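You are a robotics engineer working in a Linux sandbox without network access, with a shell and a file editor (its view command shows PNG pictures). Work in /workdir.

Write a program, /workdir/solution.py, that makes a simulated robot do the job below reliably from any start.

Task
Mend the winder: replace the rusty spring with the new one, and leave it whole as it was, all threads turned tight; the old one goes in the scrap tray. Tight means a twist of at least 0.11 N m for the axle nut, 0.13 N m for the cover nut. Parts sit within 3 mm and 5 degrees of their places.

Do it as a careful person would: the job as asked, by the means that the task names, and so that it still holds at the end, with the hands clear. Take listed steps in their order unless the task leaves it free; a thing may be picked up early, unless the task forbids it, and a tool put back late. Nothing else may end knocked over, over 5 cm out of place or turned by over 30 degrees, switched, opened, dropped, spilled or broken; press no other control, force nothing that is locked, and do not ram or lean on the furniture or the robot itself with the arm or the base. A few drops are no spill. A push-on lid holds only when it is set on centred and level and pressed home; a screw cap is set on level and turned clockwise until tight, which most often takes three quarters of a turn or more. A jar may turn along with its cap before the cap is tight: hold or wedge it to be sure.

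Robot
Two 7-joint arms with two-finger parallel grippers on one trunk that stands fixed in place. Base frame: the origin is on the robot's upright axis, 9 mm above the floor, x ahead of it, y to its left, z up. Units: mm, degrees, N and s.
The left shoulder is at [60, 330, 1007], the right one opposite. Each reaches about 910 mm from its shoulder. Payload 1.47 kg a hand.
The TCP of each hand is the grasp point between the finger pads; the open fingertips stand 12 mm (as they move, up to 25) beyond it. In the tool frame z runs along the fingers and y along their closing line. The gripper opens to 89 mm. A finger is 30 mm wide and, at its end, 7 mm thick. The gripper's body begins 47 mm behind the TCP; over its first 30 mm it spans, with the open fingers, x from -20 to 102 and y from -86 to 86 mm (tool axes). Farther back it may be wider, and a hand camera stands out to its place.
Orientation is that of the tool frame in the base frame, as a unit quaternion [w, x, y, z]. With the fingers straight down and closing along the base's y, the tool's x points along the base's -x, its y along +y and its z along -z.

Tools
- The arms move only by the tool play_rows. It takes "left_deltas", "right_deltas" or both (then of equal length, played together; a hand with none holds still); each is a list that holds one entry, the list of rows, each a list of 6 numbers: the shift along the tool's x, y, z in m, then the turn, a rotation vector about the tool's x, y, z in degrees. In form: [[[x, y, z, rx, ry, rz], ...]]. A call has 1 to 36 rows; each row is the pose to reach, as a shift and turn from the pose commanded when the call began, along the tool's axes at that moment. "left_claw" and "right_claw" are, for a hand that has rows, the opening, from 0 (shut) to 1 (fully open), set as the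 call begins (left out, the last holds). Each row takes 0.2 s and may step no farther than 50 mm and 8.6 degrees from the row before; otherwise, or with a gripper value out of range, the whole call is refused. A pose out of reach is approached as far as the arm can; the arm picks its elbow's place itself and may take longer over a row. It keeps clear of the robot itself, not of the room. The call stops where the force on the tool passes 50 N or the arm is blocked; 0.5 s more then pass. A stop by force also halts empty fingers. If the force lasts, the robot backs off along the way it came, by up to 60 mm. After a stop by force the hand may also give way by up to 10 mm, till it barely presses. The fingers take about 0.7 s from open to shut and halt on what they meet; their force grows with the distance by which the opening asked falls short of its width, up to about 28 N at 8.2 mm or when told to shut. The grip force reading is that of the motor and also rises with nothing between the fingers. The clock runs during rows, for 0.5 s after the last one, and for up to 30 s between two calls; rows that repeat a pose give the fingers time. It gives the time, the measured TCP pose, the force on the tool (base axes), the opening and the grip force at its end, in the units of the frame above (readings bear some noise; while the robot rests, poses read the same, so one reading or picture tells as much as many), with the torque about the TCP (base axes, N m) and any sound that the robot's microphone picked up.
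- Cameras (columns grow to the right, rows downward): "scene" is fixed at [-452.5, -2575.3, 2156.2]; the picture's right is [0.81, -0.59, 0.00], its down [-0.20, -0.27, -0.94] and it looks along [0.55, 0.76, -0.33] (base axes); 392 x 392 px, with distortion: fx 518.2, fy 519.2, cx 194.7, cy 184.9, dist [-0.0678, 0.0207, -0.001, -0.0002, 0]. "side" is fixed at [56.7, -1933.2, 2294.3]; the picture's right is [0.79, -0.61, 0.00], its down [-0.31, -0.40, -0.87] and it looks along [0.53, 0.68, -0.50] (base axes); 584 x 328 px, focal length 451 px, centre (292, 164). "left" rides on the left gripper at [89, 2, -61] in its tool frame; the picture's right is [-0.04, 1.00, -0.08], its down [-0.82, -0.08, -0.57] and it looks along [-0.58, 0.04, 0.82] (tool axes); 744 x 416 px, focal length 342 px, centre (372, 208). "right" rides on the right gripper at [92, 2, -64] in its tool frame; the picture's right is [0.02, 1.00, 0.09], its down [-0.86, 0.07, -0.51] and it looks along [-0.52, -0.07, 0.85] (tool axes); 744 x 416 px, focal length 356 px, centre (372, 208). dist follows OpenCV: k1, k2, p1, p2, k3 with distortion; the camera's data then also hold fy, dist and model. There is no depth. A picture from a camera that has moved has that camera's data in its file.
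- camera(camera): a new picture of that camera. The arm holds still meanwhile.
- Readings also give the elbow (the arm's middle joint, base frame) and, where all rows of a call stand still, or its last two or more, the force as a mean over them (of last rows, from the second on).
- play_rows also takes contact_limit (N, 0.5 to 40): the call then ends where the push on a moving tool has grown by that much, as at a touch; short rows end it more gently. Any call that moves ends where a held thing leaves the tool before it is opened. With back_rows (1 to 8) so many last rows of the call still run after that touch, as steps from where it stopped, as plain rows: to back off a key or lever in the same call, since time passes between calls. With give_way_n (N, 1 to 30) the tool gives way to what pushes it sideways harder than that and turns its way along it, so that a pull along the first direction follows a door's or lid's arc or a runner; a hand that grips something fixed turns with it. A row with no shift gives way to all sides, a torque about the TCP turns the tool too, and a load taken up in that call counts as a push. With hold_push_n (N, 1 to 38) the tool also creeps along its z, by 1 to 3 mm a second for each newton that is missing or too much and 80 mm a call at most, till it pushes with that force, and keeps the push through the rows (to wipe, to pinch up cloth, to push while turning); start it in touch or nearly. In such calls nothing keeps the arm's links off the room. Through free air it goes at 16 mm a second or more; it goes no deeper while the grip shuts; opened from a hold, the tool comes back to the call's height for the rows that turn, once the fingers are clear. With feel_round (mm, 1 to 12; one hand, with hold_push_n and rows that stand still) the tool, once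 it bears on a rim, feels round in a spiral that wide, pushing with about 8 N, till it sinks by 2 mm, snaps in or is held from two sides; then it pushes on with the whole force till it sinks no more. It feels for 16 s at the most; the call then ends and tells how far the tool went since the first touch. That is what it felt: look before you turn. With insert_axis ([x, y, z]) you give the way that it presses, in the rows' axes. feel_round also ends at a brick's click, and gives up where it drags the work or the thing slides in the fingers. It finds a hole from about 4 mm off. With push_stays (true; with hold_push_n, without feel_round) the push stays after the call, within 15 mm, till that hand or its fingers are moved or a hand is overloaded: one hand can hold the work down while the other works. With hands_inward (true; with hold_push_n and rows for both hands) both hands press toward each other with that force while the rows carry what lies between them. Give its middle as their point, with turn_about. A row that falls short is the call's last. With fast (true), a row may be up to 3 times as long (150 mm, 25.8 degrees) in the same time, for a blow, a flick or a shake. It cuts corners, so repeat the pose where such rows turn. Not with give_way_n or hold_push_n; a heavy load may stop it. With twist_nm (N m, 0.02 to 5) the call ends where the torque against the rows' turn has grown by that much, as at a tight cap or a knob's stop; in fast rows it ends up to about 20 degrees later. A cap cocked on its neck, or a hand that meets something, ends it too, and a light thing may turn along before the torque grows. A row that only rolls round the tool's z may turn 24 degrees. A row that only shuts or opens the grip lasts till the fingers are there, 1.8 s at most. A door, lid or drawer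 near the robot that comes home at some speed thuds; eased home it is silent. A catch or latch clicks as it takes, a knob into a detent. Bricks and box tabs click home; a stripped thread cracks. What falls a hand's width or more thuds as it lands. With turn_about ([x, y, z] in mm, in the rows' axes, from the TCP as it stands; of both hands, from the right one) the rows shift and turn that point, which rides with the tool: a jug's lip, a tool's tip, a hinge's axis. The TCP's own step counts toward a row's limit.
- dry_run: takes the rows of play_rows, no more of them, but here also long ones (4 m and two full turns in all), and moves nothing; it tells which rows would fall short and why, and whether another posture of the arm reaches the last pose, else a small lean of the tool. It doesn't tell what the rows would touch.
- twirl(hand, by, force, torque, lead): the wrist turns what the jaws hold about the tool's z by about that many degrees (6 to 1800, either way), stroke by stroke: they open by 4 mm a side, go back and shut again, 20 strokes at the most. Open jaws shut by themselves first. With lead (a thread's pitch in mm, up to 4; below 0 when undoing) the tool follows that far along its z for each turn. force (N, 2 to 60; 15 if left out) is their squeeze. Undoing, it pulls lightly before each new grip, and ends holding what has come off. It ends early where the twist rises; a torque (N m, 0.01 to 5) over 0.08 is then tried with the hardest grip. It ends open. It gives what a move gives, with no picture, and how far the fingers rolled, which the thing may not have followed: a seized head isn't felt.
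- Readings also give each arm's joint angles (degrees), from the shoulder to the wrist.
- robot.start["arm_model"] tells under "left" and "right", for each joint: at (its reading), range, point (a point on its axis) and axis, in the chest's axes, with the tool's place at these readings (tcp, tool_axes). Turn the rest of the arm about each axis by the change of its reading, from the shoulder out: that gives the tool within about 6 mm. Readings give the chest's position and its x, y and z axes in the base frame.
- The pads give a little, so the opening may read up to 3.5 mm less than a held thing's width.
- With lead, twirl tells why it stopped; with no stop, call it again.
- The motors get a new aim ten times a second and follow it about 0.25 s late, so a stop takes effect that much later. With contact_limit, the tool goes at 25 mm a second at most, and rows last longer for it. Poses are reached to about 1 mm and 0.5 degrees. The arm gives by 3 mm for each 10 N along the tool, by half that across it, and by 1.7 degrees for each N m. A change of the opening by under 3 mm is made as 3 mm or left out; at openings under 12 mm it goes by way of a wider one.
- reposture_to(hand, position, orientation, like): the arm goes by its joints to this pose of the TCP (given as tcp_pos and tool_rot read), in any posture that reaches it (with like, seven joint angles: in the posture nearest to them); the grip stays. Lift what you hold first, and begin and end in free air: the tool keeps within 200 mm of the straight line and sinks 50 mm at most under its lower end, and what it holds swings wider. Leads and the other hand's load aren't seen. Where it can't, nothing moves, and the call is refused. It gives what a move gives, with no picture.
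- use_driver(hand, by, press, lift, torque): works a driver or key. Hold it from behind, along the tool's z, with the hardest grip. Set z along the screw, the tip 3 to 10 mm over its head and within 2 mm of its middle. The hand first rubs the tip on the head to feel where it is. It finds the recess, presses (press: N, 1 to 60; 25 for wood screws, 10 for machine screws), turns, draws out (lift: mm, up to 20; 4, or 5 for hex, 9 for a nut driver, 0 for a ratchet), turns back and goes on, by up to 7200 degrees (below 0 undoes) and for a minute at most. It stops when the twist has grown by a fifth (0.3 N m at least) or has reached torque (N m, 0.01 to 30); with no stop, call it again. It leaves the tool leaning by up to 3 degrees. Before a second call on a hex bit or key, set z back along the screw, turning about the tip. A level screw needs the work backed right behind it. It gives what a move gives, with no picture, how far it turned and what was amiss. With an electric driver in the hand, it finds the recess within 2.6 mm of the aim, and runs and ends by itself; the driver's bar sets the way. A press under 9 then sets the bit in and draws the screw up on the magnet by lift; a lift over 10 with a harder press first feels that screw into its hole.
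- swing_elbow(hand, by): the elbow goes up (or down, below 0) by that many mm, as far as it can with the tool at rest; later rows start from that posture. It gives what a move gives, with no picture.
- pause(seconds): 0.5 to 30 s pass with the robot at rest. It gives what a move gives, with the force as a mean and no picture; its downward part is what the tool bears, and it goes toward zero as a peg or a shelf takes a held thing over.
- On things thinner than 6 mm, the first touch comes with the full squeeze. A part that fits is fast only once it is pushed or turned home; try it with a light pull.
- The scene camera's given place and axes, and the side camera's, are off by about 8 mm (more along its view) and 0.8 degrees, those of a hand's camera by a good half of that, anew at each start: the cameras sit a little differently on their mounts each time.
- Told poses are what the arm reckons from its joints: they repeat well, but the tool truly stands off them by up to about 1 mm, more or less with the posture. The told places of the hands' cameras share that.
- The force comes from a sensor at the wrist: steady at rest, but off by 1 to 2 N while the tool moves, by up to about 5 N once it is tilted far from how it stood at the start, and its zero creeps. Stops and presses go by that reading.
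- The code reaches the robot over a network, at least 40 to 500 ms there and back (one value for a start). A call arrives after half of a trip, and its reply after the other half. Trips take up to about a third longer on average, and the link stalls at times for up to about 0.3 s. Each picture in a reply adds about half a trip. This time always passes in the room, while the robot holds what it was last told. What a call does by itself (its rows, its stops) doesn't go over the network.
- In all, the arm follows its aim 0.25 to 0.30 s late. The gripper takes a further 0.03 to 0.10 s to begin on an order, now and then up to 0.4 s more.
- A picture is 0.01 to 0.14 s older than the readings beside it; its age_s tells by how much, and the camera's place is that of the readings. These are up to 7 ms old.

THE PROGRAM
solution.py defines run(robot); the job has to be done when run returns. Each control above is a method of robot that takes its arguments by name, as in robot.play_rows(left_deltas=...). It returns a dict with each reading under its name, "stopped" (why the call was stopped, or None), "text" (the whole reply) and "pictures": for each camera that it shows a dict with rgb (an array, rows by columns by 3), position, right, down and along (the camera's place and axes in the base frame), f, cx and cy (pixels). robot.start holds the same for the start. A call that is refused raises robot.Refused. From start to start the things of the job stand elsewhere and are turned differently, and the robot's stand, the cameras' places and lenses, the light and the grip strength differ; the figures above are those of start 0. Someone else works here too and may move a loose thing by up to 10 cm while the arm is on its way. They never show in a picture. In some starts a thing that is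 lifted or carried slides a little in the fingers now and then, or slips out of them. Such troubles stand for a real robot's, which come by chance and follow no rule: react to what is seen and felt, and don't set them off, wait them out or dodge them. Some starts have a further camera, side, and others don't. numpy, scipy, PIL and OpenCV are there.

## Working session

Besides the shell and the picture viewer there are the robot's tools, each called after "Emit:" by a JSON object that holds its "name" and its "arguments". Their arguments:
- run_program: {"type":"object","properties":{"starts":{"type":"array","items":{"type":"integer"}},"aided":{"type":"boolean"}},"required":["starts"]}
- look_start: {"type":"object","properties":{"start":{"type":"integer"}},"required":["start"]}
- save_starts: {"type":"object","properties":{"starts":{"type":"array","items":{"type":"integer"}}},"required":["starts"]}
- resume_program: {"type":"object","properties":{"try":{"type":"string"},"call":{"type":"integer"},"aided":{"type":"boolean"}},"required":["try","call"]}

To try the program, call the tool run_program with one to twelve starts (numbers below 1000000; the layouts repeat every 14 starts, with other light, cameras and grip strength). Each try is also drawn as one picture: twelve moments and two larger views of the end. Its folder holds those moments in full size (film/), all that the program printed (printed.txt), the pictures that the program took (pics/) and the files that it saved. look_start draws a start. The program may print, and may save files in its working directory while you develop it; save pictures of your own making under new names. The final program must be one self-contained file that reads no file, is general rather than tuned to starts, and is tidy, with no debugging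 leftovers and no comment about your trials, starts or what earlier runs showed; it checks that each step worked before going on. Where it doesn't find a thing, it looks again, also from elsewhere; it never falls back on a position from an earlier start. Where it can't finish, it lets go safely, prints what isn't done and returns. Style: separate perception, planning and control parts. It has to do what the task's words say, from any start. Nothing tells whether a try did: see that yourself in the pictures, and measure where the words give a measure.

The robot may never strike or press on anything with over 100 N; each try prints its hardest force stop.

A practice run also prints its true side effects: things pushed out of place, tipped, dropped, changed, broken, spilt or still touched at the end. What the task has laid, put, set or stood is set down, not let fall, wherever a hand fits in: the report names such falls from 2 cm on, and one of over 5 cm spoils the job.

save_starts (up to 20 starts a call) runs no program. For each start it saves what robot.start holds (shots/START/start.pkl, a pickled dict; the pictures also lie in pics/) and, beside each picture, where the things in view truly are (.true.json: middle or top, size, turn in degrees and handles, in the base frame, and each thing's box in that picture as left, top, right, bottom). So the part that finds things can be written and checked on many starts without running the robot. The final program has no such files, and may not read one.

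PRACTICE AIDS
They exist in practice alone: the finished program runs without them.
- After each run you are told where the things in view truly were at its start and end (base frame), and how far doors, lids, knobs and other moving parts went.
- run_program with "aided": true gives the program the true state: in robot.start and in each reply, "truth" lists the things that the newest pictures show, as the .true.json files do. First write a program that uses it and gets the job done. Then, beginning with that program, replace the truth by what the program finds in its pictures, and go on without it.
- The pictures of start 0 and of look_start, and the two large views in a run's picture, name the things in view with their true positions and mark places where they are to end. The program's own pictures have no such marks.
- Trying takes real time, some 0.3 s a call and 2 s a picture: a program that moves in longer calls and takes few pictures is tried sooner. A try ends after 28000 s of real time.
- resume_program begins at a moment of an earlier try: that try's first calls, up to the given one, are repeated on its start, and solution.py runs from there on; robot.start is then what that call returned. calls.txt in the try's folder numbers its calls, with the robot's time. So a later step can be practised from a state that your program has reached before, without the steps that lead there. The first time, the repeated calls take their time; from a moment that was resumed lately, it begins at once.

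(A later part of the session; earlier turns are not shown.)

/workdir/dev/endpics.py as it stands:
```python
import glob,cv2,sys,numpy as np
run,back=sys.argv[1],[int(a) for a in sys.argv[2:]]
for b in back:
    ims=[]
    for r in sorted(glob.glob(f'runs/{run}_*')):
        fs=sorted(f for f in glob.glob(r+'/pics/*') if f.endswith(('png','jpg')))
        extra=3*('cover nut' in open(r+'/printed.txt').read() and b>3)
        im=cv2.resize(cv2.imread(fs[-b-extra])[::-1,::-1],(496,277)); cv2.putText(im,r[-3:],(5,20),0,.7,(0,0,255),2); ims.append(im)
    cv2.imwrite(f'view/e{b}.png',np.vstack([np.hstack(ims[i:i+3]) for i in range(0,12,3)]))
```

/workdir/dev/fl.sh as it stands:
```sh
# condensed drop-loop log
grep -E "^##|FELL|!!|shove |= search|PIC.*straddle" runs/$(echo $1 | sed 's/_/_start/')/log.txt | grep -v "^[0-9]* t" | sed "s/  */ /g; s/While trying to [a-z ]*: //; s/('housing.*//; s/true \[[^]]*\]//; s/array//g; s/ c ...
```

View /workdir/view/a.png

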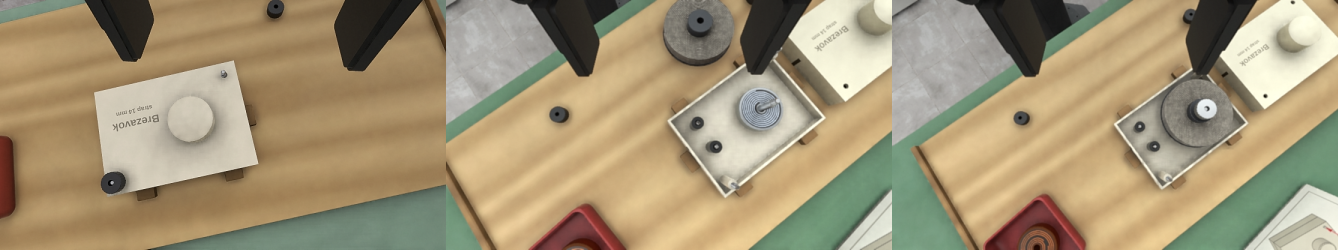

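Emit:
{"name": "run_program", "arguments": {"starts": [9013,9014,9015,9016,9017,9018,9019,9020,9021,9022,9023,9024]}}

```text
start 9013: the program ran to its end; ended at 1159 s after 516 calls; force stops 0; side effects: none; picture: runs/078_start9013/film.png
truly, at the start (base frame, mm): new spring middle [694.0, -20.0, 758.0], turned 87.0 degrees; winder cover middle [723.0, 113.0, 789.0], turned -88.0 degrees; cover nut middle [680.0, 173.0, 797.0], turned -88.0 degrees; cover nut middle [766.0, 53.0, 798.0], turned 100.0 degrees; winder scrap top [732.0, -128.0, 756.0], turned 104.0 degrees; winder work board middle [683.0, 112.0, 749.0], turned -88.0 degrees; winder housing middle [723.0, 113.0, 777.0], turned -88.0 degrees; scrap tray middle [732.0, -128.0, 764.0], turned 104.0 degrees
truly, at the end (base frame, mm): new spring middle [722.0, 135.0, 762.0], turned 87.0 degrees; winder cover middle [723.0, 113.0, 789.0], turned -88.0 degrees; cover nut middle [680.0, 174.0, 797.0], turned -44.0 degrees; cover nut middle [766.0, 52.0, 797.0], turned -87.0 degrees; rusty spring middle [734.0, -129.0, 762.0], turned -72.0 degrees; winder scrap top [732.0, -129.0, 756.0], turned 104.0 degrees; scrap tray middle [732.0, -129.0, 764.0], turned 104.0 degrees; winder work board middle [683.0, 111.0, 749.0], turned -88.0 degrees; winder housing middle [723.0, 113.0, 777.0], turned -88.0 degrees
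The winder is mended and the rusty spring is in the scrap tray.

start 9014: the program ran to its end; ended at 1066 s after 507 calls; force stops 0; side effects: none; picture: runs/078_start9014/film.png
truly, at the start (base frame, mm): new spring middle [697.0, -51.0, 759.0], turned -119.0 degrees; winder cover middle [734.0, 114.0, 790.0], turned -87.0 degrees; cover nut middle [689.0, 173.0, 798.0], turned 9.0 degrees; cover nut middle [778.0, 54.0, 799.0], turned 3.0 degrees; winder scrap top [748.0, -139.0, 757.0], turned 19.0 degrees; winder work board middle [694.0, 112.0, 750.0], turned -87.0 degrees; winder housing middle [734.0, 114.0, 778.0], turned -87.0 degrees
truly, at the end (base frame, mm): new spring middle [733.0, 136.0, 763.0], turned -115.0 degrees; winder cover middle [733.0, 115.0, 790.0], turned -87.0 degrees; cover nut middle [690.0, 174.0, 798.0], turned 137.0 degrees; cover nut middle [778.0, 54.0, 798.0], turned -155.0 degrees; rusty spring middle [746.0, -139.0, 763.0], turned -71.0 degrees; winder scrap top [748.0, -139.0, 757.0], turned 19.0 degrees; scrap tray middle [748.0, -139.0, 765.0], turned 19.0 degrees; winder work board middle [694.0, 111.0, 750.0], turned -87.0 degrees; winder housing middle [734.0, 114.0, 778.0], turned -87.0 degrees
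While trying to fit the cover: the cover is not to be seen where it was.
The winder is mended and the rusty spring is in the scrap tray.

start 9015: the program ran to its end; ended at 1064 s after 565 calls; force stops 0; side effects: none; picture: runs/078_start9015/film.png
truly, at the start (base frame, mm): new spring middle [662.0, -58.0, 746.0], turned 169.0 degrees; winder cover middle [715.0, 73.0, 778.0], turned -93.0 degrees; cover nut middle [677.0, 137.0, 786.0], turned -109.0 degrees; cover nut middle [753.0, 9.0, 787.0], turned -128.0 degrees; winder scrap top [713.0, -182.0, 744.0], turned 50.0 degrees; scrap tray middle [713.0, -182.0, 752.0], turned 50.0 degrees; winder work board middle [675.0, 75.0, 737.0], turned -93.0 degrees; winder housing middle [715.0, 73.0, 765.0], turned -93.0 degrees
truly, at the end (base frame, mm): new spring middle [717.0, 93.0, 750.0], turned -162.0 degrees; winder cover middle [716.0, 71.0, 778.0], turned -94.0 degrees; cover nut middle [679.0, 135.0, 785.0], turned 15.0 degrees; cover nut middle [753.0, 7.0, 785.0], turned 72.0 degrees; rusty spring middle [717.0, -184.0, 750.0], turned -40.0 degrees; winder scrap top [715.0, -185.0, 744.0], turned 50.0 degrees; scrap tray middle [715.0, -185.0, 752.0], turned 50.0 degrees; winder work board middle [676.0, 73.0, 737.0], turned -93.0 degrees; winder housing middle [716.0, 71.0, 765.0], turned -93.0 degrees
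While trying to fit the new spring: the new spring is not to be seen where it was.
While trying to fit the new spring: a finger met something beside the new spring.
The winder is mended and the rusty spring is in the scrap tray.

start 9016: the program ran to its end; ended at 1000 s after 525 calls; force stops 0; side effects: none; picture: runs/078_start9016/film.png
truly, at the start (base frame, mm): new spring middle [815.0, -34.0, 742.0], turned -58.0 degrees; winder cover middle [734.0, 125.0, 773.0], turned -88.0 degrees; cover nut middle [691.0, 186.0, 781.0], turned -88.0 degrees; cover nut middle [776.0, 64.0, 781.0], turned 180.0 degrees; winder scrap top [733.0, -119.0, 740.0], turned 111.0 degrees; scrap tray middle [733.0, -119.0, 748.0], turned 111.0 degrees; winder work board middle [694.0, 124.0, 733.0], turned -88.0 degrees; winder housing middle [734.0, 125.0, 761.0], turned -88.0 degrees
truly, at the end (base frame, mm): new spring middle [733.0, 148.0, 746.0], turned -43.0 degrees; winder cover middle [734.0, 126.0, 773.0], turned -89.0 degrees; cover nut middle [692.0, 187.0, 781.0], turned -37.0 degrees; cover nut middle [776.0, 65.0, 781.0], turned 40.0 degrees; rusty spring middle [733.0, -117.0, 746.0], turned -68.0 degrees; winder scrap top [733.0, -118.0, 740.0], turned 111.0 degrees; winder work board middle [694.0, 124.0, 733.0], turned -88.0 degrees; winder housing middle [734.0, 126.0, 761.0], turned -89.0 degrees; scrap tray middle [733.0, -118.0, 748.0], turned 111.0 degrees
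The winder is mended and the rusty spring is in the scrap tray.

start 9017: the program ran to its end; ended at 1072 s after 556 calls; force stops 0; side effects: none; picture: runs/078_start9017/film.png
truly, at the start (base frame, mm): new spring middle [654.0, -69.0, 758.0], turned -44.0 degrees; winder cover middle [730.0, 93.0, 789.0], turned -88.0 degrees; cover nut middle [687.0, 154.0, 797.0], turned -88.0 degrees; cover nut middle [773.0, 33.0, 797.0], turned -88.0 degrees; winder scrap top [719.0, -176.0, 756.0], turned -83.0 degrees; scrap tray middle [719.0, -176.0, 764.0], turned -83.0 degrees; winder work board middle [690.0, 92.0, 749.0], turned -88.0 degrees; winder housing middle [730.0, 93.0, 777.0], turned -88.0 degrees
truly, at the end (base frame, mm): winder cover middle [729.0, 94.0, 789.0], turned -88.0 degrees; cover nut middle [687.0, 154.0, 797.0], turned -47.0 degrees; cover nut middle [773.0, 32.0, 797.0], turned -170.0 degrees; rusty spring middle [719.0, -176.0, 762.0], turned -84.0 degrees; winder scrap top [719.0, -176.0, 756.0], turned -83.0 degrees; scrap tray middle [719.0, -176.0, 764.0], turned -83.0 degrees; winder work board middle [690.0, 92.0, 749.0], turned -88.0 degrees; winder housing middle [730.0, 93.0, 777.0], turned -88.0 degrees
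While trying to take off the axle nut: the axle nut slipped out.
While trying to lay the rusty spring in the scrap tray: the rusty spring slipped out.
The winder is mended and the rusty spring is in the scrap tray.

start 9018: the program ran to its end; ended at 1044 s after 508 calls; force stops 0; side effects: none; picture: runs/078_start9018/film.png
truly, at the start (base frame, mm): new spring middle [705.0, -38.0, 753.0], turned 76.0 degrees; winder cover middle [726.0, 116.0, 785.0], turned -89.0 degrees; cover nut middle [683.0, 177.0, 792.0], turned -89.0 degrees; cover nut middle [768.0, 55.0, 794.0], turned 174.0 degrees; winder scrap top [705.0, -140.0, 751.0], turned 7.0 degrees; winder work board middle [685.0, 115.0, 744.0], turned -89.0 degrees; winder housing middle [726.0, 116.0, 773.0], turned -89.0 degrees; scrap tray middle [705.0, -140.0, 759.0], turned 7.0 degrees
truly, at the end (base frame, mm): winder cover middle [725.0, 117.0, 785.0], turned -89.0 degrees; cover nut middle [684.0, 178.0, 792.0], turned -27.0 degrees; cover nut middle [767.0, 55.0, 792.0], turned -6.0 degrees; rusty spring middle [704.0, -138.0, 757.0], turned -83.0 degrees; winder scrap top [704.0, -139.0, 751.0], turned 7.0 degrees; scrap tray middle [704.0, -139.0, 759.0], turned 7.0 degrees; winder work board middle [685.0, 115.0, 744.0], turned -89.0 degrees; winder housing middle [725.0, 116.0, 773.0], turned -89.0 degrees
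The winder is mended and the rusty spring is in the scrap tray.

start 9019: the program ran to its end; ended at 1007 s after 528 calls; force stops 1, the hardest at 50 N; side effects: none; picture: runs/078_start9019/film.png
truly, at the start (base frame, mm): new spring middle [640.0, 1.0, 759.0], turned 97.0 degrees; winder cover middle [736.0, 146.0, 791.0], turned -92.0 degrees; cover nut middle [697.0, 209.0, 799.0], turned 32.0 degrees; cover nut middle [774.0, 82.0, 799.0], turned 173.0 degrees; winder scrap top [819.0, -114.0, 757.0], turned 152.0 degrees
truly, at the end (base frame, mm): new spring middle [737.0, 167.0, 763.0], turned 97.0 degrees; winder cover middle [735.0, 145.0, 790.0], turned -92.0 degrees; cover nut middle [697.0, 209.0, 798.0], turned 168.0 degrees; cover nut middle [774.0, 81.0, 798.0], turned 14.0 degrees; rusty spring middle [818.0, -115.0, 763.0], turned -113.0 degrees; winder scrap top [819.0, -115.0, 757.0], turned 152.0 degrees; winder work board middle [696.0, 147.0, 750.0], turned -92.0 degrees; winder housing middle [735.0, 145.0, 778.0], turned -92.0 degrees; scrap tray middle [819.0, -115.0, 765.0], turned 152.0 degrees
While trying to take off the axle nut: the axle nut slipped out.
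While trying to take off the axle nut: the axle nut lay on its side.
While trying to fit the cover nut: the cover nut slipped out.
The winder is mended and the rusty spring is in the scrap tray.

start 9020: the program ran to its end; ended at 943 s after 506 calls; force stops 0; side effects: none; picture: runs/078_start9020/film.png
truly, at the start (base frame, mm): new spring middle [821.0, -20.0, 747.0], turned -89.0 degrees; winder cover middle [720.0, 97.0, 779.0], turned -90.0 degrees; cover nut middle [679.0, 159.0, 786.0], turned -90.0 degrees; cover nut middle [761.0, 35.0, 788.0], turned -132.0 degrees; winder scrap top [692.0, -150.0, 745.0], turned -98.0 degrees; scrap tray middle [692.0, -150.0, 753.0], turned -98.0 degrees; winder work board middle [680.0, 97.0, 738.0], turned -90.0 degrees; winder housing middle [720.0, 97.0, 766.0], turned -90.0 degrees
truly, at the end (base frame, mm): new spring middle [720.0, 120.0, 751.0], turned -109.0 degrees; winder cover middle [719.0, 98.0, 779.0], turned -90.0 degrees; cover nut middle [679.0, 160.0, 786.0], turned -58.0 degrees; cover nut middle [761.0, 35.0, 786.0], turned 119.0 degrees; rusty spring middle [693.0, -149.0, 751.0], turned -98.0 degrees; winder scrap top [692.0, -149.0, 745.0], turned -98.0 degrees; scrap tray middle [692.0, -149.0, 753.0], turned -98.0 degrees; winder work board middle [680.0, 97.0, 738.0], turned -90.0 degrees; winder housing middle [720.0, 98.0, 766.0], turned -90.0 degrees; shutter winder leaflet middle [968.0, 132.0, 859.0], turned -93.0 degrees
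The winder is mended and the rusty spring is in the scrap tray.

start 9021: the program ran to its end; ended at 981 s after 490 calls; force stops 0; side effects: none; picture: runs/078_start9021/film.png
truly, at the start (base frame, mm): new spring middle [610.0, 52.0, 757.0], turned 119.0 degrees; winder cover middle [730.0, 124.0, 788.0], turned -86.0 degrees; cover nut middle [685.0, 183.0, 796.0], turned -86.0 degrees; cover nut middle [775.0, 65.0, 797.0], turned -151.0 degrees; winder scrap top [750.0, -109.0, 755.0], turned 134.0 degrees; winder work board middle [690.0, 121.0, 748.0], turned -86.0 degrees; winder housing middle [730.0, 124.0, 776.0], turned -86.0 degrees
truly, at the end (base frame, mm): new spring middle [728.0, 147.0, 761.0], turned 119.0 degrees; winder cover middle [729.0, 125.0, 788.0], turned -87.0 degrees; cover nut middle [774.0, 65.0, 796.0], turned 27.0 degrees; rusty spring middle [748.0, -107.0, 761.0], turned -51.0 degrees; winder scrap top [749.0, -107.0, 755.0], turned 134.0 degrees; winder work board middle [690.0, 122.0, 748.0], turned -86.0 degrees; winder housing middle [730.0, 124.0, 776.0], turned -87.0 degrees; scrap tray middle [749.0, -107.0, 763.0], turned 134.0 degrees
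The winder is mended and the rusty spring is in the scrap tray.

start 9022: the program ran to its end; ended at 1091 s after 537 calls; force stops 0; side effects: none; picture: runs/078_start9022/film.png
truly, at the start (base frame, mm): new spring middle [645.0, 82.0, 744.0], turned 133.0 degrees; winder cover middle [737.0, 119.0, 775.0], turned -87.0 degrees; cover nut middle [692.0, 178.0, 783.0], turned -87.0 degrees; cover nut middle [782.0, 59.0, 784.0], turned -8.0 degrees; winder scrap top [756.0, -132.0, 742.0], turned -88.0 degrees; winder work board middle [697.0, 116.0, 735.0], turned -87.0 degrees; winder housing middle [737.0, 119.0, 763.0], turned -87.0 degrees
truly, at the end (base frame, mm): new spring middle [737.0, 140.0, 748.0], turned 163.0 degrees; winder cover middle [738.0, 119.0, 775.0], turned -87.0 degrees; cover nut middle [694.0, 178.0, 783.0], turned -45.0 degrees; cover nut middle [783.0, 59.0, 783.0], turned -138.0 degrees; rusty spring middle [758.0, -132.0, 748.0], turned -88.0 degrees; winder scrap top [757.0, -132.0, 742.0], turned -88.0 degrees; scrap tray middle [757.0, -132.0, 750.0], turned -88.0 degrees; winder work board middle [698.0, 116.0, 735.0], turned -87.0 degrees; winder housing middle [738.0, 118.0, 763.0], turned -87.0 degrees
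While trying to take off the rusty spring: the rusty spring slipped out.
While trying to fit the axle nut: the axle nut slipped out.
The winder is mended and the rusty spring is in the scrap tray.

start 9023: the program ran to its end; ended at 1054 s after 554 calls; force stops 0; side effects: none; picture: runs/078_start9023/film.png
truly, at the start (base frame, mm): new spring middle [725.0, -86.0, 748.0], turned 164.0 degrees; winder cover middle [708.0, 66.0, 779.0], turned -83.0 degrees; cover nut middle [660.0, 122.0, 788.0], turned -34.0 degrees; cover nut middle [756.0, 9.0, 787.0], turned -83.0 degrees; winder scrap top [752.0, -179.0, 746.0], turned 12.0 degrees; winder work board middle [669.0, 61.0, 739.0], turned -83.0 degrees; winder housing middle [708.0, 66.0, 767.0], turned -83.0 degrees; scrap tray middle [752.0, -179.0, 754.0], turned 12.0 degrees
truly, at the end (base frame, mm): new spring middle [705.0, 88.0, 752.0], turned 156.0 degrees; winder cover middle [707.0, 66.0, 779.0], turned -83.0 degrees; cover nut middle [660.0, 123.0, 787.0], turned 94.0 degrees; cover nut middle [756.0, 9.0, 787.0], turned -169.0 degrees; rusty spring middle [751.0, -179.0, 752.0], turned -79.0 degrees; winder scrap top [752.0, -179.0, 746.0], turned 12.0 degrees; scrap tray middle [752.0, -179.0, 754.0], turned 12.0 degrees; winder housing middle [708.0, 66.0, 767.0], turned -83.0 degrees; winder work board middle [668.0, 61.0, 739.0], turned -83.0 degrees
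While trying to fit the new spring: the fingers missed the new spring.
While trying to fit the reel: the reel slipped out.
The winder is mended and the rusty spring is in the scrap tray.

start 9024: the program ran to its end; ended at 989 s after 524 calls; force stops 0; side effects: none; picture: runs/078_start9024/film.png
truly, at the start (base frame, mm): new spring middle [766.0, 14.0, 748.0], turned 176.0 degrees; winder cover middle [736.0, 135.0, 780.0], turned -94.0 degrees; cover nut middle [699.0, 200.0, 788.0], turned -58.0 degrees; cover nut middle [773.0, 71.0, 788.0], turned -92.0 degrees; winder scrap top [685.0, -117.0, 746.0], turned 164.0 degrees; scrap tray middle [685.0, -117.0, 754.0], turned 164.0 degrees; winder work board middle [696.0, 138.0, 739.0], turned -94.0 degrees; winder housing middle [736.0, 135.0, 767.0], turned -94.0 degrees
truly, at the end (base frame, mm): new spring middle [738.0, 157.0, 752.0], turned 174.0 degrees; winder cover middle [735.0, 136.0, 780.0], turned -94.0 degrees; cover nut middle [699.0, 200.0, 787.0], turned 101.0 degrees; cover nut middle [772.0, 70.0, 787.0], turned 92.0 degrees; rusty spring middle [684.0, -118.0, 752.0], turned -105.0 degrees; winder scrap top [684.0, -118.0, 746.0], turned 164.0 degrees; scrap tray middle [684.0, -118.0, 754.0], turned 164.0 degrees; winder work board middle [696.0, 138.0, 739.0], turned -94.0 degrees; winder housing middle [736.0, 135.0, 767.0], turned -94.0 degrees
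While trying to fit the new spring: the new spring is not to be seen where it was.
While trying to fit the axle nut: the axle nut slipped out.
The winder is mended and the rusty spring is in the scrap tray.
```

```bash
cd /workdir && python dev/endpics.py 078 2; md5sum solution.py runs/078_start9024/solution.py; cat runs/07[78]_start*/printed.txt | sed 's/While trying to [a-z ]*: //' | sort | uniq -c; grep -l slipped runs/07[78]_start*/printed.txt | wc -l; python - <<'E'
import glob,cv2,numpy as np
def pics(s): return [f for f in sorted(glob.glob(f'/workdir/runs/078_start{s}/pics/*.png'),key=lambda f:int(f.split('/')[-1].split('_')[0])) if '/000_' not in f]
a,b=pics(9017),pics(9018)
e=cv2.imread('/workdir/view/e2.png')
row=np.hstack([cv2.imread(f)[::-1,::-1] for f in (a[-22],a[-14],b[-22],b[-14])])
row=cv2.resize(row,(e.shape[1],row.shape[0]*e.shape[1]//row.shape[1]),interpolation=cv2.INTER_AREA)
cv2.imwrite('/workdir/view/a.png',np.vstack([e,row]))
E
```

```text
74f64864f3d4220395624f750ef7bdc0  solution.py
74f64864f3d4220395624f750ef7bdc0  runs/078_start9024/solution.py
     24 The winder is mended and the rusty spring is in the scrap tray.
      1 a finger met something beside the new spring.
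      1 the axle nut lay on its side.
      4 the axle nut slipped out.
      1 the cover is not to be seen where it was.
      1 the cover nut is not to be seen where it was.
      1 the cover nut slipped out.
      1 the fingers missed the new spring.
      1 the fingers missed the rusty spring.
      2 the new spring is not to be seen where it was.
      1 the new spring slipped out.
      2 the reel slipped out.
      1 the rusty spring is not to be seen where it was.
      3 the rusty spring slipped out.
7
```

View /workdir/view/a.png

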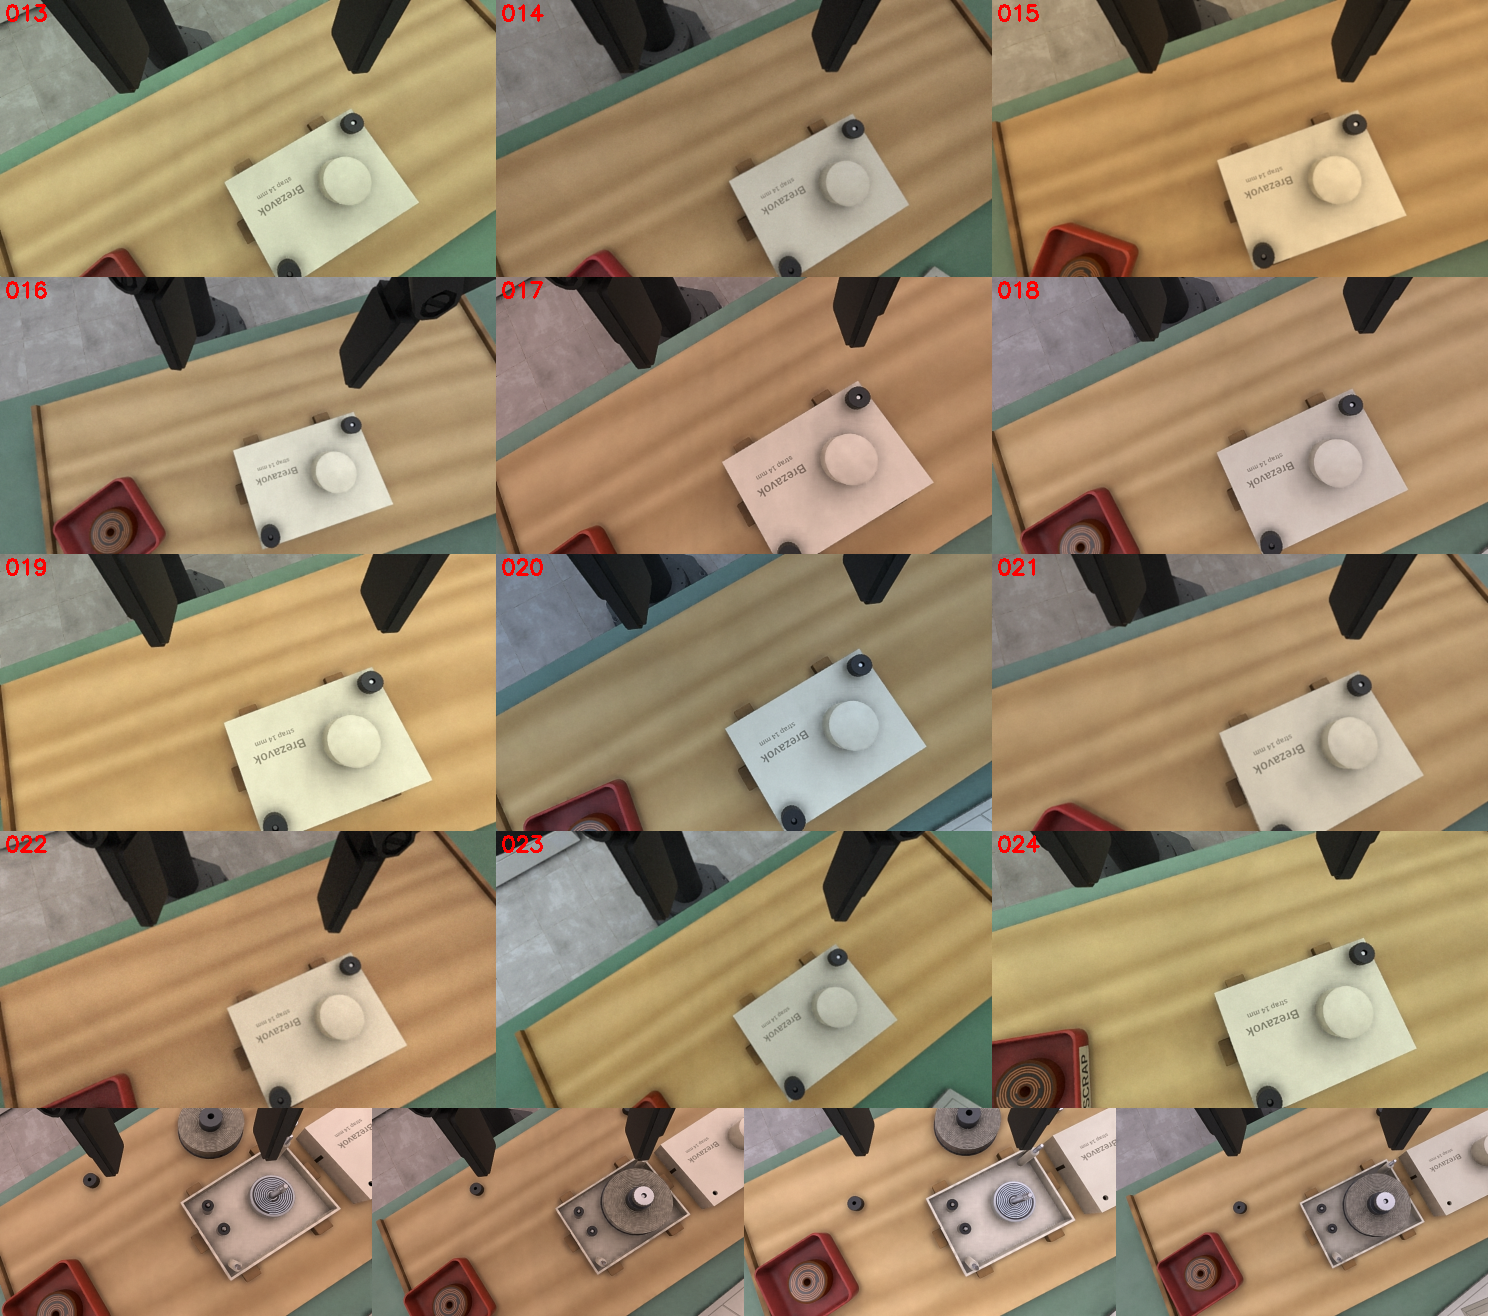

